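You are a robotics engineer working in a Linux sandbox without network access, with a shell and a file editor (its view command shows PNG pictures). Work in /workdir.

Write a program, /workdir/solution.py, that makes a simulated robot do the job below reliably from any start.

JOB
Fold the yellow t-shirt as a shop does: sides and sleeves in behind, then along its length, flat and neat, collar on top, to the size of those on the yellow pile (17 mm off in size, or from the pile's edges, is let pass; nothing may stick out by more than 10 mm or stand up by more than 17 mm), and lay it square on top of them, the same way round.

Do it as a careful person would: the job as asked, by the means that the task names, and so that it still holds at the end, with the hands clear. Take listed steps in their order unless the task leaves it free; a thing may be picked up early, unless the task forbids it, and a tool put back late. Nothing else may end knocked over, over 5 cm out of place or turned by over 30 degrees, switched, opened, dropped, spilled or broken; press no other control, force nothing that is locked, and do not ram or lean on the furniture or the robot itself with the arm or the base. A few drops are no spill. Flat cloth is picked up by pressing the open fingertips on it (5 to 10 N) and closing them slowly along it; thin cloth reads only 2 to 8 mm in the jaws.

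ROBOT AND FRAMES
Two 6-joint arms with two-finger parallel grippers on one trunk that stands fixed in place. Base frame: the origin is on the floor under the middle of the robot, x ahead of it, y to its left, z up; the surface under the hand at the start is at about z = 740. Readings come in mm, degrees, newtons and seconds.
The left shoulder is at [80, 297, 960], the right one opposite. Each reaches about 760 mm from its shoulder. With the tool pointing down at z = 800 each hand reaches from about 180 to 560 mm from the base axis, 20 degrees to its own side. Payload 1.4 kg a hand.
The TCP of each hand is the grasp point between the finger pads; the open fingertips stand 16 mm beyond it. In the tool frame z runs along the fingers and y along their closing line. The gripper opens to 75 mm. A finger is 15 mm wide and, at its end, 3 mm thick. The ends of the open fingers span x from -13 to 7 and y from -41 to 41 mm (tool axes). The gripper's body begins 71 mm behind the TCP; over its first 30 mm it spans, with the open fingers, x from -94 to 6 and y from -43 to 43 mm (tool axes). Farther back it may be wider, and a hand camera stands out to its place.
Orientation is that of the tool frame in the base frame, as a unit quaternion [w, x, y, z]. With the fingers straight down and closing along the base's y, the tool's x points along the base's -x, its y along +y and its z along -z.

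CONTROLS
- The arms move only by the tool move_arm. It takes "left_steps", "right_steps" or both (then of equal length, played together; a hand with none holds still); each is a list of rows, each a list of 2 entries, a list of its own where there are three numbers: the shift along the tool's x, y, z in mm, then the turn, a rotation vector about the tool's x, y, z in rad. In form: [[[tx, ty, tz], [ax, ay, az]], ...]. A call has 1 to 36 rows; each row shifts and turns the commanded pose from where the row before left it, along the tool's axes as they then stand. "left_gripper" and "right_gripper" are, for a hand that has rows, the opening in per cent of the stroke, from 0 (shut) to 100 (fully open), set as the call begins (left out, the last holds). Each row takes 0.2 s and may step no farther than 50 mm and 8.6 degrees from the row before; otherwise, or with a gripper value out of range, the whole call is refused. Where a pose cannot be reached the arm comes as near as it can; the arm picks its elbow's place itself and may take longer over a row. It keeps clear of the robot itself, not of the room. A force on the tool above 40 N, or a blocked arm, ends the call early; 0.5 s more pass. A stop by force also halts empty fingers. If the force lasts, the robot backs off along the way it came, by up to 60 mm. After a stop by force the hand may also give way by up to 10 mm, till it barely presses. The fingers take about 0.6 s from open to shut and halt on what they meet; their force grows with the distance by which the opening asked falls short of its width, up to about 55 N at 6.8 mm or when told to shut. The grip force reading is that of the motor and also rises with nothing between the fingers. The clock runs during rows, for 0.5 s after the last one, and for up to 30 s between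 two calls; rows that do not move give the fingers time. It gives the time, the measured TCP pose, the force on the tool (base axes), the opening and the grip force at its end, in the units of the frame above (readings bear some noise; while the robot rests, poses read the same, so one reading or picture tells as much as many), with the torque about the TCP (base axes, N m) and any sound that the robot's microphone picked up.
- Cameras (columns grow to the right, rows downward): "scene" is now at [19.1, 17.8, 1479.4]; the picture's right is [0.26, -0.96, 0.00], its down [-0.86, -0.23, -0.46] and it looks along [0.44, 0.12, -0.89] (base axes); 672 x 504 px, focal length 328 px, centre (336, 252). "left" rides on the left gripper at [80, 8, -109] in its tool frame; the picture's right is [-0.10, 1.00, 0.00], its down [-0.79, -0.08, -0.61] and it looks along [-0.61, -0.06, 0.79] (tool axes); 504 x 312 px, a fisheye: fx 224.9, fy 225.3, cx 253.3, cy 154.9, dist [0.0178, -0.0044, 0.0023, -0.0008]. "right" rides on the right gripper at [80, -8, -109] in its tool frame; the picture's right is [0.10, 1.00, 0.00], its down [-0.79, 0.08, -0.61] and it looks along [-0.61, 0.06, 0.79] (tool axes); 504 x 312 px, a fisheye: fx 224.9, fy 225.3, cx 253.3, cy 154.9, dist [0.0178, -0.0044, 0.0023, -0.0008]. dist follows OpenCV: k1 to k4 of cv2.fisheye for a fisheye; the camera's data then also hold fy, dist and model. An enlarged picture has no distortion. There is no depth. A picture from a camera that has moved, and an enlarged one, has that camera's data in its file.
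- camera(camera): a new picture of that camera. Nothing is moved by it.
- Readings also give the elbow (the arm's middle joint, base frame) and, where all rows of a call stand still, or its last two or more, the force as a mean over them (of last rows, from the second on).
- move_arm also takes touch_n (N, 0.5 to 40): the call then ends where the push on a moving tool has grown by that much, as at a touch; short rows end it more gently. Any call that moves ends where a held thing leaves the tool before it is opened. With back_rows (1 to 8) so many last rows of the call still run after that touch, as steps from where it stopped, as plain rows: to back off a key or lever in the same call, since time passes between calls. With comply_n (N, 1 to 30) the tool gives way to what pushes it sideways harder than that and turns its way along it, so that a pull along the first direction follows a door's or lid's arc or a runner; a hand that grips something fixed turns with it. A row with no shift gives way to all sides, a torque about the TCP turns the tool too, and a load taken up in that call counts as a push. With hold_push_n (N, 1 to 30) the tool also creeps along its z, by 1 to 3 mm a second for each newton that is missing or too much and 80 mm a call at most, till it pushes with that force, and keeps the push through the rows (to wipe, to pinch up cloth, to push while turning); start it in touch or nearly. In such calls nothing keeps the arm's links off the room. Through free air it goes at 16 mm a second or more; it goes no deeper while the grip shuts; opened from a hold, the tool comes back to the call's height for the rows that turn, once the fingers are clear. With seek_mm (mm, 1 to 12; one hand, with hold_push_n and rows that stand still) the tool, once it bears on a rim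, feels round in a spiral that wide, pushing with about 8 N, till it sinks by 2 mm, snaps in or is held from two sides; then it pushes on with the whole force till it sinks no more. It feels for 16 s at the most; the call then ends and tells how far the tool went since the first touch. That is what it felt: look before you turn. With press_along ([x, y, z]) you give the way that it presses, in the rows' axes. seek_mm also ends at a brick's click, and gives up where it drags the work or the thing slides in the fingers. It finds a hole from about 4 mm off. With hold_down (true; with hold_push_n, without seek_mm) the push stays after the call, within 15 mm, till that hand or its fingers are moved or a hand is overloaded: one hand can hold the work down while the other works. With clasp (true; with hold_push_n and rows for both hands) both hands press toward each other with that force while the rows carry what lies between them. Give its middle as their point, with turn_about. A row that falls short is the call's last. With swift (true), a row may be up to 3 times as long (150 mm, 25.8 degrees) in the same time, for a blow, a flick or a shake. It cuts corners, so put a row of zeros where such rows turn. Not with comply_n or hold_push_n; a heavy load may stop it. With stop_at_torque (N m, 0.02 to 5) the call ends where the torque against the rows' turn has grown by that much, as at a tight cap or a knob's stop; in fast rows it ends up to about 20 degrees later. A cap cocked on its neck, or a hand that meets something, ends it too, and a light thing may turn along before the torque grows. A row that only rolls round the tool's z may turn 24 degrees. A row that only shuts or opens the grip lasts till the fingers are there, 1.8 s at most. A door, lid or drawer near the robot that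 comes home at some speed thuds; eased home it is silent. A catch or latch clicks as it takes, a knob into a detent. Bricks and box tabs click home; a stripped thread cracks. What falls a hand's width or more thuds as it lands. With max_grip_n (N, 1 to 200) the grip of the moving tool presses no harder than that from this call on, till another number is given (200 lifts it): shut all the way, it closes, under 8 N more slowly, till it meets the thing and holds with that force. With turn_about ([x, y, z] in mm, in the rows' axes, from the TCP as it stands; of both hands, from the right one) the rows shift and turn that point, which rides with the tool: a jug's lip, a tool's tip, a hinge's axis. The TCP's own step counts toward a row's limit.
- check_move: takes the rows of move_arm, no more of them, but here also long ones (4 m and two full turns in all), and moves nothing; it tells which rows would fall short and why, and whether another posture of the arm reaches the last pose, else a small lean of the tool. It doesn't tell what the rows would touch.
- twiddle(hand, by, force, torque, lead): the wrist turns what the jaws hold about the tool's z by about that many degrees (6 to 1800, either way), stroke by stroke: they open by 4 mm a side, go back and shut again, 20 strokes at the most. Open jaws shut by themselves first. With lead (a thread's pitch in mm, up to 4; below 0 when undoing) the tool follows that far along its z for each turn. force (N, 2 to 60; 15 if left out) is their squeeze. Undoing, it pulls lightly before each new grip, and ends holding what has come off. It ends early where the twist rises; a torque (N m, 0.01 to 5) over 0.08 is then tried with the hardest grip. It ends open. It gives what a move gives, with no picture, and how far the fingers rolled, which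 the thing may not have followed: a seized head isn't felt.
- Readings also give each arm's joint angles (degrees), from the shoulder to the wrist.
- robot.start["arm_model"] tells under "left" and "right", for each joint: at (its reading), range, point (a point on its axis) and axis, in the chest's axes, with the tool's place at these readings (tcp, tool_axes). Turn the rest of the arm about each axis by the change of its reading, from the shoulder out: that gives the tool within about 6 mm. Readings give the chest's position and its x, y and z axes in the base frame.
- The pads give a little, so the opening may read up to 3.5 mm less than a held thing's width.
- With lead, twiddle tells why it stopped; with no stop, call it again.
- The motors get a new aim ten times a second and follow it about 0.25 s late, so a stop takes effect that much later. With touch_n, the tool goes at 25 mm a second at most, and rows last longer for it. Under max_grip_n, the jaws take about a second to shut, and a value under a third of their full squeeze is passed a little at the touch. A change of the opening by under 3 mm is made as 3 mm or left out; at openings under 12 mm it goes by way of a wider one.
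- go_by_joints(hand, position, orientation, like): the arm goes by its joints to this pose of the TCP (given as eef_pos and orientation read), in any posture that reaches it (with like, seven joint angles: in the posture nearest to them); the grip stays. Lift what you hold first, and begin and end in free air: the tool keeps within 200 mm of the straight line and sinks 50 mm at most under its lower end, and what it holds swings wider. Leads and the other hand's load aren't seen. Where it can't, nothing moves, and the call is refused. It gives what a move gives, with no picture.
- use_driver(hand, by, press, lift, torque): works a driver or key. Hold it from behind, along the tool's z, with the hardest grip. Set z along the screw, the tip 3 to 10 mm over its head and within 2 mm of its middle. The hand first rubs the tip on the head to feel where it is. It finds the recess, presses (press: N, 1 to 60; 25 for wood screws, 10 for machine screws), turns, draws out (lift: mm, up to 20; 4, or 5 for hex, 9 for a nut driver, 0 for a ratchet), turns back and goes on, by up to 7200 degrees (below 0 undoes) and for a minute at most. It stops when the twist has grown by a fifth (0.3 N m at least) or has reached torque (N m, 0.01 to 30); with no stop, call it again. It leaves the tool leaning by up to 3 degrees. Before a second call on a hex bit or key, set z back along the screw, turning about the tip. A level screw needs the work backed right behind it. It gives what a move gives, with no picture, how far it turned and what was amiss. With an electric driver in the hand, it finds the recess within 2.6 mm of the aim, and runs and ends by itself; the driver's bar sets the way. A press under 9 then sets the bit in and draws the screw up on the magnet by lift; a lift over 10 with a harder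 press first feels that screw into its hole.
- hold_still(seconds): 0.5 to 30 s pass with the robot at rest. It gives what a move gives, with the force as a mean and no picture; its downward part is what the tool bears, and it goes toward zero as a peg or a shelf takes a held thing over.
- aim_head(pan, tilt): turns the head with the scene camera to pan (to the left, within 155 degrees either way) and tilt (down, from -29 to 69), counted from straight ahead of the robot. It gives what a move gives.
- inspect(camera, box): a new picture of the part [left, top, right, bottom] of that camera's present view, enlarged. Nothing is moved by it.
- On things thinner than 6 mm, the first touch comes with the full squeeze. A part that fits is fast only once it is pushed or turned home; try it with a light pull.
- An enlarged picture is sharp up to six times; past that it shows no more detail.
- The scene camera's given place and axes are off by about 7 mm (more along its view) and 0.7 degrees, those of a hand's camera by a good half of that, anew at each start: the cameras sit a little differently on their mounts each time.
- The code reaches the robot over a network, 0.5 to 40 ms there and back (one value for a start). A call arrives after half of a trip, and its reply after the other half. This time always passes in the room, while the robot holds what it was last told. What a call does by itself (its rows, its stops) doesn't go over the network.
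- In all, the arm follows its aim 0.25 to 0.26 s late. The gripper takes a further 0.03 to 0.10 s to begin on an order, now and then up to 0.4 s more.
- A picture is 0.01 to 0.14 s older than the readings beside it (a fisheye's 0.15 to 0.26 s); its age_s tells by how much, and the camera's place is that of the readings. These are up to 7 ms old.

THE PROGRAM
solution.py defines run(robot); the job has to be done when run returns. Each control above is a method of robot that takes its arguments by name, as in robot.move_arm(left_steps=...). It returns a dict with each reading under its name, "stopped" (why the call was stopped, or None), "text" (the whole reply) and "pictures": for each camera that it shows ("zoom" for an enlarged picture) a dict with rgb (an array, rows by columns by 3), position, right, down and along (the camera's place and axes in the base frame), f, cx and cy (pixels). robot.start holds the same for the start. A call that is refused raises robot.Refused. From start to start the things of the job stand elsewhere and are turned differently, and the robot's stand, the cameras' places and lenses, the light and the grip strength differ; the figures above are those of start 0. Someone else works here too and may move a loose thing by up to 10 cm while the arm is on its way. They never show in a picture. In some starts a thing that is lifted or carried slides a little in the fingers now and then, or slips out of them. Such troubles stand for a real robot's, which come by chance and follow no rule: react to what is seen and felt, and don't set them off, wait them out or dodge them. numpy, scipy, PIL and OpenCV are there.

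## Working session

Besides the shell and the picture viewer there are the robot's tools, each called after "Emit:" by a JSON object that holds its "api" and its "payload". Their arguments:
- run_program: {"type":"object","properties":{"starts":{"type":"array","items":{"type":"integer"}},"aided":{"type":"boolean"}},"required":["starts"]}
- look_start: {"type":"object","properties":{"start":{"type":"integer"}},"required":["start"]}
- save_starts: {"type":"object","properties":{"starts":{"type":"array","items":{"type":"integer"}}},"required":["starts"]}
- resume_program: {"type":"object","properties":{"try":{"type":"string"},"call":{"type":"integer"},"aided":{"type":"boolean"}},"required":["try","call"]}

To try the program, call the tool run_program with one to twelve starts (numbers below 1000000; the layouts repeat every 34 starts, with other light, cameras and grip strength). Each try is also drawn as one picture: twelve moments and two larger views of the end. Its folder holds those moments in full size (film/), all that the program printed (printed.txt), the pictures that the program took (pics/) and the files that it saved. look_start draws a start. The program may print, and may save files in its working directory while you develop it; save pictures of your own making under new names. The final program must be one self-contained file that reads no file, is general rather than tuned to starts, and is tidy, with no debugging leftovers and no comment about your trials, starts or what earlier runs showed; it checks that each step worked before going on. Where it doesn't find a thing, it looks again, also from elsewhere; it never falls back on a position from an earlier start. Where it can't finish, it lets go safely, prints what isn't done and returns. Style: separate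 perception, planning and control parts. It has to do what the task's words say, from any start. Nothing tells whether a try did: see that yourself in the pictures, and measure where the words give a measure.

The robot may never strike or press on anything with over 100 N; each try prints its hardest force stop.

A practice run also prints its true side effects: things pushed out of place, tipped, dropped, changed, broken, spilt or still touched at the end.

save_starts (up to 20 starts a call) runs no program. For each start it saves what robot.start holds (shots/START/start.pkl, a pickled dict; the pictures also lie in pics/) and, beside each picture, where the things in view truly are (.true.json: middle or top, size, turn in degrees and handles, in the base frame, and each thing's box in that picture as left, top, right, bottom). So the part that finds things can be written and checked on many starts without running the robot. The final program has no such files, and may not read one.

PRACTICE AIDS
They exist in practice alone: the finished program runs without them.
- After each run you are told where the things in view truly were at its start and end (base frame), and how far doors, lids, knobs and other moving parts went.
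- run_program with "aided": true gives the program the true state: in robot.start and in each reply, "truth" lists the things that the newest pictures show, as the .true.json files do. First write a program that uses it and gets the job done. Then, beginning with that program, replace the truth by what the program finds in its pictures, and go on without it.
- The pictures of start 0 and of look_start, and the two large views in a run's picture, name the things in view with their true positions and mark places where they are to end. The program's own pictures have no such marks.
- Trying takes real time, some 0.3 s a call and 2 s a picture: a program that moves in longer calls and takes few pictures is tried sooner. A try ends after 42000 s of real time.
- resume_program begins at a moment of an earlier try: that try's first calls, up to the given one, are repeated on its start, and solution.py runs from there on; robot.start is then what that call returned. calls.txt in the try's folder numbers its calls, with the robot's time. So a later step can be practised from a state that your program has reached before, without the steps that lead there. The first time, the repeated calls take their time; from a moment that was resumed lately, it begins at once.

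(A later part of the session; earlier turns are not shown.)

```bash
cd /workdir/dev; cat job2.py; cat job5.py; cat p12.py
```

```text
PARK = {"left": Goal(np.array([150.0, 540, 1000]), 70, 10, slack=1), "right": Goal(np.array([90.0, -540, 1000]), -82, 10, slack=1)}
def above(xy, z=0.0): return np.r_[xy, TABLE_Z + z]
def wrap(degrees): return (degrees + 180) % 360 - 180
def between(a, b, shift, turn, length=432):
    mid = a.at(length / 2, 0) + shift * (b.at(length / 2, 0) - a.at(length / 2, 0))
    return centred(mid, a.angle + turn * (b.angle - a.angle), length)
def half_outline(hem, shoulder):
    """face down, with the flap on the +v side folded in"""
    return np.vstack([[(0, hem), (418, shoulder)], OUTLINE[OUTLINE[:, 1] < 80][:-1], [(0, -164.5)]])

PILE_HALF = np.array([108.0, 91.0])
PILE_RADIUS = 80.0

@dataclass
class Push:
    """A steady push on an edge of the pile (0 to 3), off its middle by the offset. The fields may be arrays."""
    edge: int
    length: float
    offset: float

    def slide(self, middle, angle, share=1.0):
        """The pile's middle (as a complex number) and angle after this share of the push; it slides along an arc."""
        done = self.length * share
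        turn = -self.offset / PILE_RADIUS ** 2 * done
        return (middle + np.exp(1j * (np.radians(angle + 90 * self.edge) + turn / 2)) * done * np.sinc(turn / 2 / np.pi),
                angle + np.degrees(turn))

    def contact(self, middle, angle, share, back=0.0):
        """Where the fingertips then are, and the way that they push (complex numbers)."""
        middle, angle = self.slide(middle, angle, share)
        way = np.exp(1j * np.radians(angle + 90 * self.edge))
        return middle + way * (1j * self.offset - PILE_HALF[self.edge % 2] - 9 - back), way

    def roomy(self, middle, angle, base, nearer):
        """Whether a hand that doesn't lean over the pile has the reach and the room for it, roughly."""
        fine = np.abs(self.offset) < PILE_HALF[1 - self.edge % 2] - 36
        for share, back in ((0.0, PUSH_START), (1.0, 0)):
            tip, way = self.contact(middle, angle, share, back)
            reach, bent = np.abs(tip - base), way / (tip - base) * np.abs(tip - base)
            fine = fine & (reach < 485 + 100 * np.maximum(bent.real, 0) + 80 * np.abs(bent.imag)) & (reach > 190)
            for corner in (tip - way * (130 + 55j), tip - way * (130 - 55j)):
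                fine = fine & ((corner.real > PLATE[1, 0] + 10) | (np.abs(corner.imag) > PLATE[1, 1] + 10))
        end = self.slide(middle, angle)[0]
        return fine & (np.real(end) > np.minimum(np.real(middle), 340) - nearer) & (np.imag(end) < -235)

    def goal(self, frame, stance, share, back=0.0, z=9.0):
        """The hand's goal; its stance is forehand (1) or backhand (-1), and a tilt."""
        middle = complex(*frame.at(PILE_HALF[0], 0))
        tip, _ = self.contact(middle, frame.angle, share, back)
        heading = wrap(frame.angle + 90 * (self.edge + 1 - stance[0])) + self.slide(middle, frame.angle, share)[1] - frame.angle
        return Goal(above((tip.real, tip.imag), z), heading, 26 * stance[0], stance[1], slack=0.05)

    def stance(self, chain, frame):
        """The best stance in which the hand doesn't lean over the pile, or None."""
        rated = []
        for side in (1, -1):
            start = self.goal(frame, (side, 0), 0)
            outward = np.sign((start.tip - chain.points[0])[:2] @ direction(start.heading + 90))
            for tilt in (0, 11, 22):
                q, least = None, 90.0
                for share, back in ((0, PUSH_START), (0.5, 0), (1, 0)):
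                    goal = self.goal(frame, (side, outward * tilt), share, back)
                    q, _ = chain.solve(goal, q)
                    got = chain.goal(q, goal.heading)
                    fits = np.linalg.norm(got.tip - goal.tip) < 2 and abs(got.tilt - goal.tilt) < 5 and abs(got.heading - goal.heading) < 7
                    least = min(least, got.lean * side if fits else -90)
                rated.append((min(least, 18) - 0.7 * tilt, least, (side, outward * tilt)))
                if least > 10: break
        return max((r for r in rated if r[1] > -4), default=[None])[-1]

PUSH_START = 22.0
def plan_push(chain, frame, miss, nearer=10):
    """The first of the one or two pushes that best bring the miss down, with its stance; None if none is worth it."""
    options = Push(*(a.ravel() for a in np.meshgrid(np.arange(4), np.r_[20:100:11, 112:330:16], np.linspace(-70, 70, 15))))
    effort = 8 + 0.05 * options.length + 6 * (options.edge % 2 == 0)
    base, middle = complex(*chain.points[0, :2]), complex(*frame.at(PILE_HALF[0], 0))
    first = np.nonzero(options.roomy(middle, frame.angle, base, nearer))[0]
    halfway = [a[first, None] for a in options.slide(middle, frame.angle)]
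    then = np.where(options.roomy(*halfway, base, nearer), effort + miss(*options.slide(*halfway)), np.inf).min(1)
    cost = effort[first] + np.minimum(miss(*halfway)[:, 0], then + 12)
    for i in np.argsort(cost)[:40]:
        if cost[i] > miss(middle, frame.angle) - 8:
            break
        push = Push(*(a[first[i]] for a in astuple(options)))
        stance = push.stance(chain, frame)
        if stance:
            return push, stance
    return None

def tow_legs(S, got, held, length, Q, top=320, hem_u=185):
    lean = {"left": 35, "right": 0}
    middle = np.mean([got[h][0] for h in got])
    def pair(xy, angle, z, slack=0.5):
        F = Frame(xy, angle)
        return {h: Goal(above(F.at(got[h][0] - middle, got[h][1] + 3 * np.sign(got[h][1])), z), angle + 90, lean[h], slack=slack) for h in HANDS}
    up, back = PILE_Z - TABLE_Z, Q.angle - 180
    tow = hem_u - (held - top) - 30
    entry = Q.at(265, 45)
    start = S.at(middle, 0)
    rest = held - hem_u
    end = 224 - (length - held) - 4
    return [[pair(start - S.u * 8, S.angle, 50), pair(start + 0.25 * (entry - start) - S.u * 40, S.angle, 200),
             pair(entry, S.angle + 0.7 * (back - S.angle), up + top), pair(Q.at(210, 0), back, up + top)],
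            [pair(Q.at(tow, 0), back, up + top)], [pair(Q.at(-8, 0), back, up + rest)],
            [pair(Q.at(end * np.sin(a) - 8 * np.cos(a), 0), back, up + 30 + (rest - 30) * np.cos(a) * (1 - 0.1 * np.sin(2 * a))) for a in np.radians([20, 40, 60, 78, 90])]]

class Job:
    def __init__(self, robot):
        self.robot, self.m = robot, Motion(robot)
        robot.aim_head(pan=-10, tilt=60)
        self.scene = None
    def zoom(self, poly, z=750):
        px = self.scene.project(np.c_[poly, np.full(len(poly), z)])
        mid, half = (px.max(0) + px.min(0)) / 2, ((px.max(0) - px.min(0)) / 2 / (4, 3)).max() * np.array([4, 3])
        half = np.minimum(half, (336, 252)); mid = np.clip(mid, half, (672, 504) - half)
        r = self.robot.inspect(camera="scene", box=[int(x) for x in np.r_[mid - half, mid + half]])
        for t in r.get("truth", []):
            if "own_corners" in t: note(f"  TRUTH top {t['top_z']} own {t['own_corners']} neck {t.get('neck')} corners {t['corners']}".replace(".0", ""))
            elif "folded" in t["name"]: note(f"  SLAB {t['centre']} {t['yaw'] + 90} tilt {t['tilt']}".replace(".0", ""))
        return Camera(r["pictures"]["zoom"])
    def look(self, poly=None, z=CLOTH_Z):
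        self.m.travel(PARK)
        if poly is None:
            self.scene = Camera(self.robot.camera(camera="scene")["pictures"]["scene"])
        self.view = View([self.scene] if poly is None else [self.zoom(poly)], z)
        return self.view
    def calibrate(self, hands, field, z=CLOTH_Z):
        for h in hands:
            cam = Camera(self.robot.camera(camera=h)["pictures"][h]); a = self.m.arms[h]
            a.learn_fingers(cam); a.learn_place(cam, self.view.grid, field, z)
    def cost(self, hand, goals):
        q, total = None, 0.0
        for goal in goals:
            q, miss = self.m.chains[hand].solve(goal, q); total += miss
        return total
    def best(self, hand, ways):
        costs = [self.cost(hand, way) for way in ways]; note(f"  costs {hand} {np.round(costs).astype(int)}")
        return ways[int(np.argmin(costs))]
    def press(self, goals, harder=0):
        m = self.m
        out = {h: (g.tip - m.chains[h].points[0]) * (1, 1, 0) for h, g in goals.items()}
        reach = {h: np.linalg.norm(o) for h, o in out.items()}
        down = {h: -UP - out[h] / reach[h] * 0.004 * max(reach[h] - 470, 0) for h in goals}
        depth = {h: np.interp(reach[h], (200, 350, 560), (8, 13, 17)) + harder for h in goals}
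        m.glide([goals, {h: g.but(down[h] * depth[h]) for h, g in goals.items()}], step=12)
        for _ in range(2):
            more = {h: depth[h] - (m.arms[h].tip[2] - m.arms[h].goal.tip[2]) for h in goals}
            more = {h: m.arms[h].goal.but(down[h] * d) for h, d in more.items() if d > 4}
            if more: note("  deeper " + str(list(more))); m.glide([more], step=12)
        state(m, "press", goals)
    def pinch(self, goals, field, opening=40, z=CLOTH_Z):
        m = self.m
        m.travel({h: g.but(UP * 70) for h, g in goals.items()}, opening)
        if field is not None: self.calibrate(goals, field, z)
        m.glide([{h: g.but(UP * 28) for h, g in goals.items()}], step=15)
        todo = dict(goals)
        for attempt in range(3):
            self.press(todo, 2 * attempt)
            m.grip(todo, 0, max_grip_n=40)
            note("  landed " + str({h: ((m.arms[h].tip - goals[h].tip).round(1), m.arms[h].opening) for h in todo}))
            todo = {h: g for h, g in todo.items() if m.arms[h].opening < 0.8}
            if not todo: return True
            note("  MISSED " + str(list(todo)))
            m.glide([{h: g.but(UP * 22) for h, g in todo.items()}], step=15)
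            m.grip(todo, opening + 10 * attempt + 10)
        return False
    def release(self, ways, opening=40, sweep=None):
        m = self.m
        state(m, "laid", ways)
        m.grip(ways, opening)
        route = [{h: m.arms[h].goal.but(sweep[h] * s + UP * sweep[h][2] * (1 - s)) for h in ways} for s in (0.15, 1)] if sweep else [{h: m.arms[h].goal for h in ways}]
        m.glide(route[:2 * bool(sweep)] + [{h: route[-1][h].but(w, slack=0.5) for h, w in ways.items()}], step=20)
    def turn(self, shape, F1, field):
        m = self.m; F0 = shape.frame
        frames = [between(F0, F1, min(1, 1.8 * s), s) for s in np.linspace(0, 1, 7)]
        def way(heading, uv, lean):
            return [Goal(above(F.at(*uv), 10 if i else 2), heading + F.angle - F0.angle, lean, slack=0.6 if i else 0) for i, F in enumerate(frames)]
        chosen = {}
        for h, holds, lean in (("left", [(30, 135)], 5), ("right", [(362, -165), (325, -205), (280, -185), (230, -135)], 20)):
            for hold in holds:
                uv = F0.local(shape.at(*hold))
                chosen[h] = self.best(h, [way(x, uv, lean)[::3] for x in range(-60, 141, 20)])
                if self.cost(h, chosen[h]) < 25: break
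            note(f"  hold {h} {hold} heading {chosen[h][0].heading}")
        self.pinch({h: w[0] for h, w in chosen.items()}, field)
        ways = {h: way(w[0].heading, F0.local(m.arms[h].tip[:2]), w[0].lean) for h, w in chosen.items()}
        m.glide([{h: w[0].but(UP * 10) for h, w in ways.items()}] + [{h: w[i] for h, w in ways.items()} for i in range(1, len(frames))], step=25)
        self.release({h: UP * 55 for h in ways})
    def flip(self, shape, G, hem, shoulder, field, taut=10, top=340):
        m = self.m; F = shape.frame
        spots = {"left": (26, -hem), "right": (394, -shoulder)}
        g = {h: Goal(above(shape.at(*spots[h]), 2), F.angle + 180, 12) for h in HANDS}
        self.pinch(g, field)
        span = np.linalg.norm((m.arms["left"].tip - m.arms["right"].tip)[:2]) + taut
        end = {"left": np.array([26, hem * 0.96]), "right": np.array([26 + span, shoulder * 0.97])}
        def line(back, z, slack=1.0):
            return {h: Goal(above(G.at(end[h][0], end[h][1] - back), z), G.angle + 180, 12, slack=slack) for h in HANDS}
        first = {h: g[h].but(np.r_[F.v * 20, 60], slack=.5) for h in HANDS}
        m.glide([first, line(335, top)], step=35)
        state(m, "top"); self.zoom(rect(G, -60, 500, 330), 900)
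        m.glide([line(250, 235), line(45, 38), line(0, 14, .5)], step=25)
        self.release({h: np.r_[G.v * 12, 55] for h in g})
    def fold_over(self, shape, edge, field, margin=20, sweep_z=12, opening=36):
        """fold the near flap over so that its edge comes to v = edge(u)"""
        m = self.m; F = shape.frame
        inside = {"left": 30, "right": margin}
        rim = {"left": (16, -164.5), "right": (329, -255)}
        g = {h: Goal(above(shape.at(*rim[h]) + F.v * (inside[h] - opening / 2), 2), F.angle + 180, 8) for h in HANDS}
        self.pinch(g, field, opening)
        got = {h: F.local(m.arms[h].tip[:2]) for h in g}; note(f"  got {got}")
        def arc(a, z=None):
            goals = {}
            for h in HANDS:
                u = got[h][0]; r = edge(u) - got[h][1]
                v = edge(u) - r * np.cos(a) - {"left": 14, "right": 16}[h] * a / np.pi
                goals[h] = replace(g[h], tip=above(F.at(u, v), z if z is not None else 8 + 0.8 * r * np.sin(a) + 22 * a / np.pi), slack=.4)
            return goals
        m.glide([arc(a) for a in np.radians([25, 55, 90, 125, 155, 175])] + [arc(np.pi, 18)], step=22)
        self.release({h: np.r_[F.v * 12, 50] for h in g}, 24, {"left": np.r_[F.v * 30, -5], "right": np.r_[F.v * 50, sweep_z - 18]})
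    def push(self, Q, push, stance):
        m = self.m; arm = m.arms["right"]
        middle, angle = push.slide(complex(*Q.at(108, 0)), Q.angle)
        note(f"  push {push.edge} {push.length:.0f} {push.offset:.0f} stance {stance[0]} {stance[1]:.0f} from {Q.at(108, 0)} {Q.angle:.1f} to {middle:.0f} {angle:.1f}")
        opening = np.interp(abs(stance[1]), (0, 11, 22), (60, 44, 28)); opening = min(opening, 2 * (PILE_HALF[1 - push.edge % 2] - 14 - abs(push.offset)))
        rise = (opening / 2 + 3) * abs(np.sin(np.radians(stance[1])))
        start = push.goal(Q, stance, 0, PUSH_START, rise)
        m.travel({"right": start.but(UP * 85)}, opening)
        m.glide([{"right": start.but(UP * 28)}], step=20)
        self.press({"right": start}, -3)
        if arm.tip[2] > start.tip[2] + 18:
            note("  BLOCKED"); m.glide([{"right": start.but(UP * 90)}]); return Q
        arm.learn_touch(start.tip[2])
        m.glide([{"right": start.but(UP * 6)}] + [{"right": push.goal(Q, stance, s, 0, rise + 7)} for s in np.linspace(0, 1, int(push.length / 20) + 2)], step=16)
        state(m, "pushed", ["right"])
        m.glide([{"right": push.goal(Q, stance, 1, 22, 16)}, {"right": push.goal(Q, stance, 1, 40, 95).but(slack=0.5)}], step=25)
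        return centred((middle.real, middle.imag), angle, 216)
    def tow_fold(self, S, length, corners, Q, field, inside=26, top=320, hem_u=185, sweep_z=26, opening=40):
        m = self.m
        lean = {"left": 35, "right": 0}
        g = {h: Goal(above(S.at(corners[h][0] - inside + opening / 2, corners[h][1]), 2), S.angle + 90, lean[h], slack=0.05) for h in HANDS}
        self.pinch(g, field, opening, 748)
        got = {h: S.local(m.arms[h].tip[:2]) for h in g}; note(f"  got {got}")
        held = np.mean([corners[h][0] for h in g]) - inside + 4
        for name, leg in zip(("lifted", "towed", "stood", "turned"), tow_legs(S, got, held, length, Q, top, hem_u)):
            m.glide(leg, step=23); state(m, name); self.zoom(rect(Q, -100, 450, 260), 830)
        self.release({h: np.r_[Q.u * 12, 50] for h in g}, 26, {h: np.r_[Q.u * 45, sweep_z - 30] for h in g})

def near(middle, angle, room=(0, 0, 0), pull=0.0):
    def miss(at, turned):
        off = np.abs([np.real(at) - middle[0], np.imag(at) - middle[1], 2 * (turned - angle)])
        return np.sqrt(sum(np.maximum(o - r, 0) ** 2 for o, r in zip(off, np.array(room) * (1, 1, 2)))) + pull * np.sqrt((off ** 2).sum(0))
    return miss

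def workplace(strip):
    """How far a place of the pile is from one where both hands can lay the strip on it."""
    def miss(at, angle):
        corner = at + np.exp(1j * np.radians(angle)) * complex(*PILE_HALF)
        local = np.abs((corner - complex(*strip.at(215, 0))) / complex(*strip.u) + 0j)
        corner = (corner - complex(*strip.at(215, 0))) / complex(*strip.u)
        gap = np.hypot(np.maximum(np.abs(corner.real) - 215, 0), np.maximum(np.abs(corner.imag) - 95, 0))
        beyond = [305 - np.real(at), np.real(at) - 450, -265 - np.imag(at), 2 * (3 - angle), 2 * (angle - 28), 2 * (62 - gap)]
        return np.sqrt(sum(np.maximum(b, 0) ** 2 for b in beyond)) + 0.12 * np.hypot(np.abs(at - (375 - 240j)), 3 * (angle - 18))
    return miss

SIDE = {"left": 1, "right": -1}
class Job5(Job):
    def fold_over(self, shape, line, field, high, opening=42, inside=28):
        """line: two points on the fold line"""
        m = self.m; F = shape.frame
        L = Frame(line[0], bearing(line[1] - line[0]))
        rim = {"left": (16, -164.5), "right": (322, -251)}
        held = {h: L.local(shape.at(*rim[h]) + F.v * inside) for h in HANDS}
        g = {h: Goal(above(L.at(held[h][0], held[h][1] - opening / 2), 2), F.angle + 180, 8) for h in HANDS}
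        self.pinch(g, field, opening)
        note(f"  held {held} got { {h: L.local(m.arms[h].tip[:2]) for h in g} }")
        ends = {"left": 24, "right": high}
        def arc(share):
            goals = {}
            for h in HANDS:
                r = -held[h][1]; a = share * (np.pi - np.arcsin((ends[h] - 18) / r))
                z = ends[h] if share == 1 else max(8 + 10 * share + (0.8 + 0.2 * share ** 3) * r * np.sin(a), ends[h] + 5 if share > 0.5 else 0)
                goals[h] = replace(g[h], tip=above(L.at(held[h][0], -r * np.cos(a) - 3 * share - opening / 2 * (1 - share) ** 3), z), slack=.4)
            return goals
        m.glide([arc(s) for s in (0.14, 0.32, 0.52, 0.72, 0.88, 1)], step=22)
        state(m, "laid")
        m._call({h: [[[0, 0, 0], [0, 0, 0]]] for h in HANDS}, None, left_gripper=66, right_gripper=90)
        m.glide([{h: m.arms[h].goal.but(np.r_[F.v * 12, 50], slack=0.5) for h in HANDS}], step=20)
    def turn_strip(self, S, T, field):
        m = self.m
        frames = [between(S, T, s, s) for s in np.linspace(0, 1, 7)]
        def way(heading, uv, lean):
            return [Goal(above(F.at(*uv), 12 if i else 2), heading + F.angle - S.angle, lean, slack=0.6 if i else 0) for i, F in enumerate(frames)]
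        chosen = {"left": way(wrap(S.angle + 100), (105, 0), 8), "right": way(wrap(S.angle + 180), (396, 0), 8)}
        note(f"  turn costs { {h: round(self.cost(h, w)) for h, w in chosen.items()} }")
        self.pinch({h: w[0] for h, w in chosen.items()}, field, 30, 746)
        ways = {h: way(w[0].heading, S.local(m.arms[h].tip[:2]) + (-5 * SIDE[h], 0), w[0].lean) for h, w in chosen.items()}
        m.glide([{h: w[0].but(UP * 10) for h, w in ways.items()}] + [{h: w[i] for h, w in ways.items()} for i in range(1, len(frames))], step=25)
        self.release({h: UP * 55 for h in ways}, 44)
    def fold_length(self, S, end, corners, field, high, length=225, inside=32, opening=44):
        m = self.m
        g = {h: Goal(above(S.at(corners[h][0] - inside + opening / 2, corners[h][1]), 2), wrap(S.angle + 90 * SIDE[h]), 25, slack=0.02, floor=TABLE_Z + 36) for h in HANDS}
        self.pinch(g, field, opening, 746)
        note(f"  corners {corners} got { {h: S.local(m.arms[h].tip[:2]) for h in g} }")
        held = np.mean([corners[h][0] for h in g]) - inside
        def pair(F, u, z, spread=4, slack=0.3):
            return {h: replace(g[h], tip=above(F.at(u + corners[h][0] - inside - held, corners[h][1] - SIDE[h] * spread), z), slack=slack) for h in HANDS}
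        back = held + (min(S.at(held, corners[h][1])[0] for h in g) - 215) / -S.u[0]
        m.glide([pair(S, held + 24, 30, 1), pair(S, held + 30, 150), pair(S, back, 185)], step=22)
        state(m, "towed")
        tow = back - held + 95
        guess = Frame(S.at(tow, 0), S.angle)
        view = View([self.zoom(rect(guess, -90, 260, 160))], 746)
        keep("t", view, guess, u=(-90, 300), v=(-160, 160))
        mask = view.blob(rect(guess, 0, 90, 70))
        H = guess
        if mask is not None:
            hem = np.median(end_edge(view, mask, guess, -1, (-60, 60))[1])
            sides = [np.median(side_edge(view, mask, guess, s, (hem + 15, hem + 70))[1]) for s in (1, -1)]
            note(f"  hem at {hem} sides {sides}")
            if abs(hem) < 60: H = Frame(guess.at(hem, np.mean(sides) if abs(sides[0] - sides[1] - 176) < 25 else 0), S.angle)
        fold = end - length; r = held - fold
        last = np.sqrt(r ** 2 - (high - 25) ** 2)
        m.glide([pair(H, fold + 40, 178), pair(H, fold - 40, 165), pair(H, fold - 0.62 * r, max(125, high + 30)), pair(H, fold - 0.9 * last, max(80, high + 12)), pair(H, fold - last, high)], step=22)
        self.zoom(rect(H, -60, 300, 180))
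        self.release({h: np.r_[-S.u * 10 - S.v * SIDE[h] * 12, 45] for h in g}, 68)
        return Frame(H.at(fold, 0), wrap(S.angle + 180))
    def carry(self, K, length, at, edges, Q, field, land, pitch, scoop, opening=50, inside=10):
        m = self.m
        g = {h: Goal(above(K.at(at, edges[h] - SIDE[h] * inside), 5), K.angle, 12, -10 * SIDE[h]) for h in HANDS}
        m.travel({h: x.but(UP * 75) for h, x in g.items()}, opening)
        self.calibrate(g, field, 752)
        m.glide([{h: x.but(UP * 40) for h, x in g.items()}], step=15)
        self.press(g)
        m.glide([{h: m.arms[h].goal.but(np.r_[-K.v * SIDE[h] * scoop, 0]) for h in g}], step=scoop / 4, opening=0, rest=3)
        state(m, "shut")
        got = {h: K.local(m.arms[h].tip[:2]) for h in g}; note(f"  got {got} edges {edges} at {at}")
        span = {h: SIDE[h] * edges[h] - inside - min(scoop + 4, opening / 2 - 7) for h in g}
        def pair(F, u, z, lean=0, slack=0.6, share=1.0):
            return {h: Goal(above(F.at(u, (1 - share) * got[h][1] + share * SIDE[h] * span[h]), z), F.angle, 12 + lean, -SIDE[h] * (10 + 10 * share), slack=slack, floor=TABLE_Z + 36) for h in HANDS}
        T = centred(Q.at(108, 0), Q.angle, length); up = PILE_Z - TABLE_Z
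        top = at + up + 25
        m.glide([pair(K, at - 4, 40, 0.2 * pitch, share=0.5), pair(K, 0.72 * at, 0.7 * at, 0.7 * pitch), pair(K, 0.4 * at, at + 10, pitch), pair(K, 0.4 * at, top, pitch)], step=25)
        state(m, "hung"); self.zoom(rect(K, -100, 300, 200), 850)
        m.glide([pair(T, land, top, pitch)], step=25)
        state(m, "over"); self.zoom(rect(T, -100, 300, 200), 850)
        m.glide([pair(T, land, up + at - 5, pitch), pair(T, land + 0.45 * (at - land), up + 0.78 * at, 0.8 * pitch)], step=20)
        self.zoom(rect(T, -100, 300, 200), 820)
        m.glide([pair(T, at - 20, up + 0.42 * at, 0.4 * pitch), pair(T, at - 2, up + 32, 0), pair(T, at, up + 18, 0, 0.4)], step=20)
        self.zoom(rect(T, -100, 300, 200), 790)
        self.release({h: np.r_[T.v * SIDE[h] * 12, 55] for h in HANDS}, opening + 12)

def run(robot):
    J = Job5(robot); m = J.m
    view = J.look(); F, share = find_flat_shirt(view)
    home, share = find_pile(view, F.at(*OUTLINE.T)); Q = home
    def shape_of(F, outline, name):
        view = J.look(rect(F, -60, 500, 300)); mask = view.blob(rect(F, 0, 400)) & (view.grid.fill(rect(Q, -20, 235, 112)) == 0)
        s = Shape(view.contour(mask), F, outline)
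        note(f"{name}: shift {F.local(s.frame.origin)} {s.frame.angle - F.angle:.1f} share {s.share:.2f} strain {s.strain:.1f}")
        keep(name, view, s.frame, [s.at(*along_outline(outline, 10).T)])
        return s, mask, view.grid.distance(mask)
    def measure(F, length, z, name):
        view = J.look(rect(F, -60, length + 60, 200), z); mask = view.blob(rect(F, 0, length - 30)) & (view.grid.fill(rect(Q, -20, 235, 112)) == 0)
        S = square_up(view, mask, F, length)
        (ul, vl), (ur, vr) = side_edge(view, mask, S, 1, (10, length - 35)), side_edge(view, mask, S, -1, (10, length - 35))
        ev, eu = end_edge(view, mask, S, 1, (-85, 85)); end = np.percentile(eu, 95); k = len(vl) // 9
        note(f"{name}: at {S.origin} {S.angle:.1f} shift {F.local(S.origin)} {S.angle - F.angle:.1f} left {vl[::k]} right {vr[::k]} end {end:.0f} {eu[::17]}")
        keep(name, view, S, [rect(S, 0, length)], z=z, u=(-40, 460), v=(-150, 150))
        return S, end, {"left": (ul, vl), "right": (ur, vr), "end": (ev, eu)}, view.grid.distance(mask)
    def pile(Q, other):
        J.look(rect(Q, -120, 350, 220))
        Q, share = find_pile(J.view, other); note(f"PILE {Q.at(108, 0)} {Q.angle:.1f} share {share:.2f}"); return Q
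    high2, high3 = [32, 50, 70][VAR % 3], [48, 72][VAR % 2]
    land, pitch, below = [20, 45, 70][VAR // 2 % 3], [0, 25][VAR // 6 % 2], [48, 62][VAR // 3 % 2]; scoop = [18, 18, 8, 8][VAR % 4]
    note(f"VARIANT high2 {high2} high3 {high3} land {land} pitch {pitch} below {below} scoop {scoop}")
    s, mask, field = shape_of(F, OUTLINE, "0")
    T = centred((490, 165), -88, 432)
    J.turn(s, T, field)
    s, mask, field = shape_of(T, OUTLINE, "1")
    hem, shoulder = 87, 97
    G = centred((478, 125), -92, 432)
    J.flip(s, G, hem, shoulder, field, taut=16)
    s, mask, field = shape_of(G, half_outline(hem, shoulder), "2")
    F = s.frame
    u, v = side_edge(J.view, mask, F, 1, (10, 400)); line = line_fit(u, v); note(f"  far edge {v[::43]}")
    J.fold_over(s, [F.at(u, np.polyval(line, u) - w) for u, w in ((0, 175), (400, 188))], field, high2)
    S, end, edges, field = measure(F, 430, 746, "3")
    S = Frame(S.origin, wrap(S.angle))
    T = centred((458, 78), -168, 432)
    J.turn_strip(S, T, field)
    S, end, edges, field = measure(T, 430, 746, "4")
    corners = {}
    for h, name in (("left", "right"), ("right", "left")):
        v = np.median(edges[name][1][-35:-5]) + 16 * SIDE[h]; corners[h] = (float(np.interp(v, *edges["end"])), float(v))
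    K = J.fold_length(S, end, corners, field, high3)
    K, end, edges, field = measure(K, 225, 754, "5")
    packet = rect(K, 0, 225, 100)
    home = Q = pile(Q, packet)
    for attempt in range(3):
        plan = plan_push(m.chains["right"], Q, near((385, -285), 14, (35, 20, 12), 0.1))
        if plan is None: break
        Q = pile(J.push(Q, *plan), packet)
    at = end - below
    J.carry(K, end, at, {h: float(np.interp(at, *edges[h])) for h in HANDS}, Q, field, land, pitch, scoop)
    view = J.look(rect(Q, -100, 330, 200), 790)
    keep("6", view, Q, [rect(Q, -6, 223)], z=792, u=(-90, 310), v=(-150, 150))
    miss = near(home.at(108, 0), home.angle)
    for attempt in range(2):
        plan = plan_push(m.chains["right"], Q, miss, 60)
        if plan is None: break
        Q = J.push(Q, *plan)
        view = J.look(rect(Q, -100, 330, 200), 790)
        keep("7", view, Q, [rect(Q, -6, 223)], z=792, u=(-90, 310), v=(-150, 150))
    state(m, "end")
```

```bash
cd /workdir/dev; cat per.py per2.py
```

```text
# ---------------------------------------------------------------- perception

TABLE_Z = 740.0
CLOTH_Z = 742.0


class Camera:
    """A picture with its lens and its pose in the base frame."""

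    def __init__(self, picture):
        self.rgb = picture["rgb"]
        self.position = np.array(picture["position"], float)
        axes = np.array([picture["right"], picture["down"], picture["along"]], float).T
        self.axes = Rot.from_matrix(axes).as_matrix()
        self.focal = np.array([picture["f"], picture.get("fy", picture["f"])], float)
        self.centre = np.array([picture["cx"], picture["cy"]], float) - 0.5
        self.dist = np.array(picture["dist"]) if picture.get("model") == "fisheye" else None

    def moved(self, change, pivot=None):
        """The camera shifted by change[:3] (mm) and turned by change[3:] (rad) about the pivot."""
        other = copy.copy(self)
        turn = Rot.from_rotvec(change[3:]).as_matrix()
        pivot = self.position if pivot is None else pivot
        other.position = pivot + turn @ (self.position - pivot) + change[:3]
        other.axes = turn @ self.axes
        return other

    def _bend(self, angle):
        return 1 + sum(k * angle ** (2 * i + 2) for i, k in enumerate(self.dist))

    def project(self, points):
        local = (np.asarray(points, float) - self.position) @ self.axes
        if self.dist is None:
            return self.centre + self.focal * local[..., :2] / local[..., 2:]
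        radius = np.linalg.norm(local[..., :2], axis=-1, keepdims=True) + 1e-9
        angle = np.arctan2(radius, local[..., 2:])
        return self.centre + self.focal * local[..., :2] / radius * angle * self._bend(angle)

    def local_rays(self, pixels):
        flat = (np.asarray(pixels, float) - self.centre) / self.focal
        if self.dist is None:
            rays = np.concatenate([flat, np.ones_like(flat[..., :1])], -1)
            return rays / np.linalg.norm(rays, axis=-1, keepdims=True)
        radius = np.linalg.norm(flat, axis=-1, keepdims=True) + 1e-9
        angle = radius
        for _ in range(5):
            angle = radius / self._bend(angle)
        return np.concatenate([flat / radius * np.sin(angle), np.cos(angle)], -1)

    def hit(self, local_rays, z):
        """Where rays meet the level plane at height z."""
        rays = local_rays @ self.axes.T
        return self.position[:2] + rays[..., :2] * (z - self.position[2]) / np.minimum(rays[..., 2:], -0.02)


def yellowness(rgb):
    """Green against blue with the tone curve undone, so that sun and shade read alike."""
    level = cv2.GaussianBlur(rgb.astype(np.float32), (0, 0), 0.8)
    light = np.log((level + 6) / (268 - level))
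    return light[..., 1] - light[..., 2]


class Grid:
    """A view from above: rows run against x, columns against y."""

    def __init__(self, x_range=(60, 960), y_range=(-760, 700), cell=1.5):
        self.x1, self.y1, self.cell = x_range[1], y_range[1], cell
        self.xy = np.stack(np.meshgrid(np.arange(x_range[1], x_range[0], -cell),
                                       np.arange(y_range[1], y_range[0], -cell), indexing="ij"), -1)

    def index(self, xy):
        """(column, row) of base-frame points."""
        xy = np.asarray(xy, float)
        return np.stack([self.y1 - xy[..., 1], self.x1 - xy[..., 0]], -1) / self.cell

    def point(self, index):
        index = np.asarray(index, float) * self.cell
        return np.stack([self.x1 - index[..., 1], self.y1 - index[..., 0]], -1)

    def render(self, camera, image, z):
        pixels = camera.project(np.dstack([self.xy, np.full(self.xy.shape[:2], z)])).astype(np.float32)
        return cv2.remap(image, pixels[..., 0], pixels[..., 1], cv2.INTER_LINEAR)

    def fill(self, polygon):
        mask = np.zeros(self.xy.shape[:2], np.uint8)
        cv2.fillPoly(mask, [np.round(self.index(polygon) * 16).astype(np.int32)], 1, shift=4)
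        return mask

    def sample(self, image, xy):
        at = self.index(xy)
        return ndimage.map_coordinates(image, [at[..., 1], at[..., 0]], order=1, mode="nearest")

    def distance(self, mask):
        """Signed distance (mm) to the edge of the mask, below zero inside."""
        mask = mask.astype(np.uint8)
        outside = cv2.distanceTransform(1 - mask, cv2.DIST_L2, cv2.DIST_MASK_PRECISE)
        inside = cv2.distanceTransform(mask, cv2.DIST_L2, cv2.DIST_MASK_PRECISE)
        return cv2.GaussianBlur((outside - inside + mask - 0.5) * self.cell, (0, 0), 1.0)


def direction(degrees):
    return np.array([np.cos(np.radians(degrees)), np.sin(np.radians(degrees))])


def bearing(way):
    return float(np.degrees(np.arctan2(way[1], way[0])))


class Frame:
    """A place on the table: u runs from hem to collar, v to the left of that."""

    def __init__(self, origin, angle):
        self.origin, self.angle = np.array(origin, float), float(angle)
        self.u, self.v = direction(angle), direction(angle + 90)

    def at(self, u, v):
        return self.origin + np.multiply.outer(u, self.u) + np.multiply.outer(v, self.v)

    def local(self, xy):
        return (np.asarray(xy) - self.origin) @ np.array([self.u, self.v]).T


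# Half the outline of the flat shirt, (u, v) in mm from the middle of the hem.
HALF_OUTLINE = np.array([(0, 164.5), (259, 165), (261, 169), (251, 195), (252, 204), (330, 256), (339, 255),
                         (363, 216), (388, 170), (406, 127), (430, 65), (442, 53), (433, 42), (428, 22), (427, 0)])
OUTLINE = np.vstack([HALF_OUTLINE, HALF_OUTLINE[-2::-1] * (1, -1)])


def cloth_level(yellow, where):
    """The yellowness half way between the table's and the cloth's."""
    values = yellow[where]
    level = 0.8
    for _ in range(3):
        if (values > level).sum() < 50 or (values < level).sum() < 50:
            break
        level = (np.median(values[values > level]) + np.median(values[values < level])) / 2
    return float(np.clip(level, 0.55, 1.15))


def edge_rays(camera):
    """Rays (camera axes) to the places where cloth meets table, leaving out the dark robot."""
    yellow = yellowness(camera.rgb)
    bright = cv2.GaussianBlur(camera.rgb.max(2).astype(np.float32), (0, 0), 0.8)
    level = cloth_level(yellow, bright > 70)
    cloth = yellow > level
    if not (cloth & (bright > 70)).any():
        return np.zeros((0, 3))
    dark = bright < 0.5 * np.percentile(bright[cloth & (bright > 70)], 25)
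    usable = ~ndimage.binary_dilation(dark, iterations=4)
    pixels = []
    for axis, (a, b) in enumerate(((np.s_[:, :-1], np.s_[:, 1:]), (np.s_[:-1], np.s_[1:]))):
        rows, columns = np.nonzero((cloth[a] != cloth[b]) & usable[a])
        found = np.c_[columns, rows].astype(float)
        first, second = yellow[a][rows, columns], yellow[b][rows, columns]
        found[:, axis] += (level - first) / (second - first)
        pixels.append(found)
    return camera.local_rays(np.vstack(pixels))


def register(camera, grid, field, prior, pivot=None, z=CLOTH_Z):
    """Move the camera till the cloth edges that it sees lie on those of the distance field.

    Returns the move, its covariance, and the share and number of edge points that then agree.
    """
    rays = edge_rays(camera)
    rays = rays[(rays @ camera.axes.T)[:, 2] < -0.15]
    rays = rays[np.abs(grid.sample(field, camera.hit(rays, z))) < 80]
    rays = rays[::max(1, len(rays) // 500)]
    change = np.zeros(6)
    if len(rays) < 30:
        return change, prior, 0.0, 0
    steps = np.diag([0.3] * 3 + [0.001] * 3)
    belief = np.linalg.inv(prior)
    for width in (40, 30, 20, 14, 10, 7, 5, 4, 3, 2.5, 2, 2, 2):
        gap = grid.sample(field, camera.moved(change, pivot).hit(rays, z))
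        slope = np.array([(grid.sample(field, camera.moved(change + s, pivot).hit(rays, z)) - gap) / s.sum()
                          for s in steps]).T
        noise = np.maximum(np.linalg.norm(slope[:, 3:], axis=1) / camera.focal[0], 1.0)
        weight = 1 / (1 + (gap / noise / width) ** 2) ** 2 / noise ** 2 / (4 * width ** 2)
        normal = slope.T @ (weight[:, None] * slope) + belief
        change -= np.linalg.solve(normal, slope.T @ (weight * gap) + belief @ change)
    agree = np.abs(gap) < 2.5 * noise
    return change, np.linalg.inv(normal), float(agree.mean()), int(agree.sum())


def fingertip_pixel(camera, expected):
    """The point of the dark finger near the expected pixel, or None where it doesn't stand out."""
    column, row = np.round(expected).astype(int)
    left, top = column - 24, row - 24
    window = cv2.GaussianBlur(camera.rgb.max(2).astype(np.float32), (0, 0), 0.7)[top:top + 60, left:left + 49]
    finger, ground = np.percentile(window[-15:], 10), np.percentile(window[:8], 10)
    if ground < 1.7 * finger + 10:
        return None
    labels, count = ndimage.label(window < (finger + ground) / 2)
    if not labels[-1].any():
        return None
    rows, columns = np.nonzero(labels == np.bincount(labels[-1])[1:].argmax() + 1)
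    point = rows <= rows.min() + 2
    if rows.min() < 3 or point.sum() > 24:
        return None
    return np.array([columns[point].mean() + left, rows.min() + top])


class View:
    """What the scene camera shows of the table, seen from above."""

    def __init__(self, cameras, z=CLOTH_Z):
        self.grid, self.cameras = Grid(), cameras
        self.cloth = self.mask(z)

    def image(self, make, z):
        """One top view from all pictures; later, closer ones lie over earlier ones."""
        merged = None
        for camera in self.cameras:
            layer = self.grid.render(camera, make(camera.rgb), z)
            seen = self.grid.render(camera, np.ones(camera.rgb.shape[:2], np.float32), z) > 0.999
            if merged is None:
                merged = layer
            merged[seen] = layer[seen]
        return merged

    def mask(self, z):
        """Yellow cloth, as if all of it lay at height z."""
        yellow = self.image(yellowness, z)
        colour = cv2.GaussianBlur(self.image(lambda rgb: rgb.astype(np.float32), z), (0, 0), 2)
        lit = colour.max(2) > 45
        mask = (yellow > cloth_level(yellow, lit)) & lit & (colour[..., 1] > 0.56 * colour[..., 0])
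        return ndimage.binary_fill_holes(ndimage.binary_opening(mask, iterations=2))

    def blob(self, near, z=None):
        """The patch of cloth that covers most of the given polygon, or None."""
        labels, _ = ndimage.label(self.cloth if z is None else self.mask(z))
        counts = np.bincount(labels[self.grid.fill(near) > 0], minlength=2)[1:]
        return labels == counts.argmax() + 1 if counts.max() > 500 else None

    def contour(self, mask):
        contours, _ = cv2.findContours(mask.astype(np.uint8), cv2.RETR_EXTERNAL, cv2.CHAIN_APPROX_NONE)
        return self.grid.point(max(contours, key=len)[:, 0])


def find_flat_shirt(view):
    """The frame of the spread-out shirt and the share of its outline that is seen, by template search."""
    grid, step = view.grid, 4
    coarse = cv2.resize(view.cloth.astype(np.float32), None, fx=1 / step, fy=1 / step, interpolation=cv2.INTER_AREA)
    size = 60
    coarse = cv2.copyMakeBorder(coarse, size, size, size, size, cv2.BORDER_CONSTANT) - 0.5
    best = (-np.inf,)
    for angle in range(-180, 180, 4):
        shape = Frame((0, 0), angle).at(OUTLINE[:, 0] - 220, OUTLINE[:, 1])
        body = np.zeros((2 * size + 1, 2 * size + 1), np.uint8)
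        cv2.fillPoly(body, [np.round(size - shape[:, ::-1] / (grid.cell * step)).astype(np.int32)], 1)
        rim = cv2.dilate(body, np.ones((7, 7), np.uint8)) - body
        _, score, _, place = cv2.minMaxLoc(cv2.matchTemplate(coarse, body - rim.astype(np.float32), cv2.TM_CCORR))
        best = max(best, (score, angle, place))
    _, angle, place = best
    middle = grid.point((np.array(place) + 0.5) * step)
    return fit_outline(view, Frame(middle - 220 * direction(angle), angle), OUTLINE)


def fit_outline(view, frame, outline, mask=None):
    """Shift and turn the frame till the outline lies on the cloth's edge; also gives the share that does."""
    field = view.grid.distance(view.cloth if mask is None else mask)
    points = along_outline(outline, 5)

    def gaps(x):
        return view.grid.sample(field, Frame(x[:2], x[2]).at(*points.T))

    x = np.r_[frame.origin, frame.angle]
    for width in (12, 4):
        x = least_squares(gaps, x, loss="cauchy", f_scale=width, x_scale=[1, 1, 0.2], diff_step=None).x
    return Frame(x[:2], x[2]), float((np.abs(gaps(x)) < 8).mean())


def patch(view, mask, frame, u_range=(-60, 520), v_range=(-300, 300)):
    """The mask resampled in the frame's own axes, a millimetre a cell, with the u and v of its rows and columns."""
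    u, v = np.arange(*u_range, dtype=float), np.arange(*v_range, dtype=float)
    return view.grid.sample(mask.astype(np.float32), frame.at(*np.meshgrid(u, v, indexing="ij"))) > 0.5, u, v


def side_edge(view, mask, frame, side, u_range):
    """u and v along the cloth's left (side 1) or right (side -1) edge."""
    cells, u, v = patch(view, mask, frame, u_range)
    rows = cells.any(1)
    return u[rows], side * np.where(cells[rows], side * v, -np.inf).max(1)


def end_edge(view, mask, frame, end, v_range):
    """v and u along the cloth's collar-side (end 1) or hem-side (end -1) edge."""
    cells, u, v = patch(view, mask, frame, v_range=v_range)
    columns = cells.any(0)
    return v[columns], end * np.where(cells[:, columns].T, end * u, -np.inf).max(1)


def line_fit(x, y):
    """Slope and offset of a line through the points, little swayed by bumps."""
    fit = np.polyfit(x, y, 1)
    for _ in range(5):
        fit = np.polyfit(x, y, 1, w=1 / np.hypot(1, (y - np.polyval(fit, x)) / 3))
    return fit


def square_up(view, mask, frame, length):
    """The frame moved onto a folded piece: u along its side edges, the origin in the middle of its near end."""
    for _ in range(2):
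        left, right = (line_fit(*side_edge(view, mask, frame, side, (20, length - 45))) for side in (1, -1))
        slope, offset = (left + right) / 2
        frame = Frame(frame.at(0, offset), frame.angle + np.degrees(np.arctan(slope)))
        frame = Frame(frame.at(np.median(end_edge(view, mask, frame, -1, (-70, 70))[1]), 0), frame.angle)
    return frame


def along_outline(outline, spacing):
    return np.vstack([np.linspace(a, b, max(1, int(np.linalg.norm(b - a) / spacing)), endpoint=False)
                      for a, b in zip(outline, np.roll(outline, -1, 0))])


def outward_normals(ring, reach):
    tangent = np.roll(ring, -reach, 0) - np.roll(ring, reach, 0)
    area = (ring[:, 0] * np.roll(ring[:, 1], -1) - ring[:, 1] * np.roll(ring[:, 0], -1)).sum()
    return np.sign(area) * tangent[:, ::-1] * (1, -1) / (np.linalg.norm(tangent, axis=1, keepdims=True) + 1e-9)


class Shape:
    """An outline bent smoothly onto the cloth's edge: tells where each point of the pattern has got to."""

    KNOTS = np.array([(u, v) for u in (0, 110, 220, 330, 440) for v in (-260, -130, 0, 130, 260)], float)
    FREEDOM = np.r_[40, 25, 25, [9] * len(KNOTS)]

    def __init__(self, edge, frame, outline):
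        self.start, self.weights = frame, np.zeros((len(self.FREEDOM), 2))
        points, edge = along_outline(outline, 5), frame.local(edge)
        edge_normals, basis = outward_normals(edge, 4)[::3], self._basis(points)
        edge = edge[::3]
        for width in (30, 30, 20, 20, 14, 10, 10, 7, 7, 5, 5, 4, 4):
            bent = points + basis @ self.weights
            normals = outward_normals(bent, 1)
            ours, theirs = np.c_[bent, width * normals], np.c_[edge, width * edge_normals]
            i = np.r_[np.arange(len(bent)), cKDTree(ours).query(theirs)[1]]
            j = np.r_[cKDTree(theirs).query(ours)[1], np.arange(len(edge))]
            gaps = np.linalg.norm(edge[j] - bent[i], axis=1)
            trust = 1 / (1 + (gaps / width) ** 2) / width
            ways = np.vstack([normals[i], 0.15 * normals[i, ::-1] * (1, -1)]) * np.tile(trust, 2)[:, None]
            rows = (np.tile(basis[i], (2, 1))[:, :, None] * ways[:, None]).reshape(len(ways), -1)
            wanted = (np.tile(edge[j] - points[i], (2, 1)) * ways).sum(1)
            self.weights = np.linalg.solve(rows.T @ rows + 4 * np.eye(rows.shape[1]), rows.T @ wanted).reshape(-1, 2)
        self.share = float((gaps < 8).mean())
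        self.strain = float(np.abs(self.weights[1:]).max())
        middle = self.at(np.array([0.0, 430.0]), np.zeros(2))
        self.frame = Frame(middle[0], frame.angle + bearing(np.diff(frame.local(middle), axis=0)[0]))

    def _basis(self, points):
        bumps = np.exp(-((points[..., None, :] - self.KNOTS) ** 2).sum(-1) / (2 * 110 ** 2))
        return np.concatenate([np.ones_like(points[..., :1]), (points - (220, 0)) / 200, bumps], -1) * self.FREEDOM

    def at(self, u, v):
        points = np.stack([u, v], -1).astype(float)
        return self.start.at(*(points + self._basis(points) @ self.weights).T)

PILE_LENGTH, PILE_WIDTH, PILE_Z = 229.0, 189.0, 773.0
# Half the outline of a folded shirt, (u, v) in mm from the middle of its fold.
HALF_FOLDED = np.array([(0, 0), (1, 50), (9, 85), (25, 91), (200, 91), (204, 88), (213, 62), (221, 50), (214, 38), (210, 0)])
FOLDED = np.vstack([HALF_FOLDED, HALF_FOLDED[-2:0:-1] * (1, -1)])


def centred(middle, angle, length):
    return Frame(np.asarray(middle, float) - length / 2 * direction(angle), angle)


def match_outline(grid, evidence, outline, angles):
    """The frame in which the outline holds most of the evidence and has least of it around."""
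    step, size, middle = 4, 60, outline[:, 0].max() / 2
    coarse = cv2.resize(evidence.astype(np.float32), None, fx=1 / step, fy=1 / step, interpolation=cv2.INTER_AREA)
    coarse = cv2.copyMakeBorder(coarse, size, size, size, size, cv2.BORDER_CONSTANT, value=-0.5)
    best = (-np.inf,)
    for angle in angles:
        shape = Frame((0, 0), angle).at(outline[:, 0] - middle, outline[:, 1])
        body = np.zeros((2 * size + 1, 2 * size + 1), np.uint8)
        cv2.fillPoly(body, [np.round(size - shape[:, ::-1] / (grid.cell * step)).astype(np.int32)], 1)
        rim = cv2.dilate(body, np.ones((7, 7), np.uint8)) - body
        _, score, _, place = cv2.minMaxLoc(cv2.matchTemplate(coarse, body - rim.astype(np.float32), cv2.TM_CCORR))
        best = max(best, (score, angle, place))
    _, angle, place = best
    return centred(grid.point((np.array(place) + 0.5) * step), angle, 2 * middle)


def seen_at(camera, xy, z, plane):
    """Where points at height z appear in a top view that is drawn for the height of the plane."""
    foot, height = camera.position[:2], camera.position[2]
    return foot + (xy - foot) * (height - plane) / (height - z)


def find_pile(view, shirt):
    """The frame of the pile's top shirt and the share of its outline that is seen; the shirt's polygon is left out."""
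    grid, camera, top = view.grid, view.cameras[-1], PILE_Z - 5
    mask = view.mask(top)
    unknown = cv2.dilate(grid.fill(seen_at(camera, shirt, CLOTH_Z, top)), np.ones((9, 9), np.uint8)) > 0
    unknown |= grid.fill(seen_at(camera, PLATE_TOP, PLATE[1, 2], top)) > 0
    frame = match_outline(grid, np.where(unknown, -0.1, mask - 0.5), FOLDED, range(-90, 90, 4))
    field, points = grid.distance(mask & ~unknown), along_outline(FOLDED, 4)
    facing = ((camera.position[:2] - frame.at(*points.T)) * (outward_normals(points, 3) @ [frame.u, frame.v])).sum(1) > 0
    clear = grid.sample(grid.distance(unknown), frame.at(*points.T)) > 20

    def gaps(x):
        edge = Frame(x[:2], x[2]).at(*points.T)
        edge[facing] = seen_at(camera, edge[facing], TABLE_Z + 4, top)
        return (grid.sample(field, edge) * np.where(facing, 0.3, 1.0))[clear]

    x = np.r_[frame.origin, frame.angle]
    for width in (12, 3):
        x = least_squares(gaps, x, loss="cauchy", f_scale=width, x_scale=[1, 1, 0.4]).x
    return Frame(x[:2], x[2]), float((np.abs(gaps(x)) < 6).mean())


PLATE_TOP = np.array([(-120, -415), (163, -415), (163, 415), (-120, 415)], float)
```

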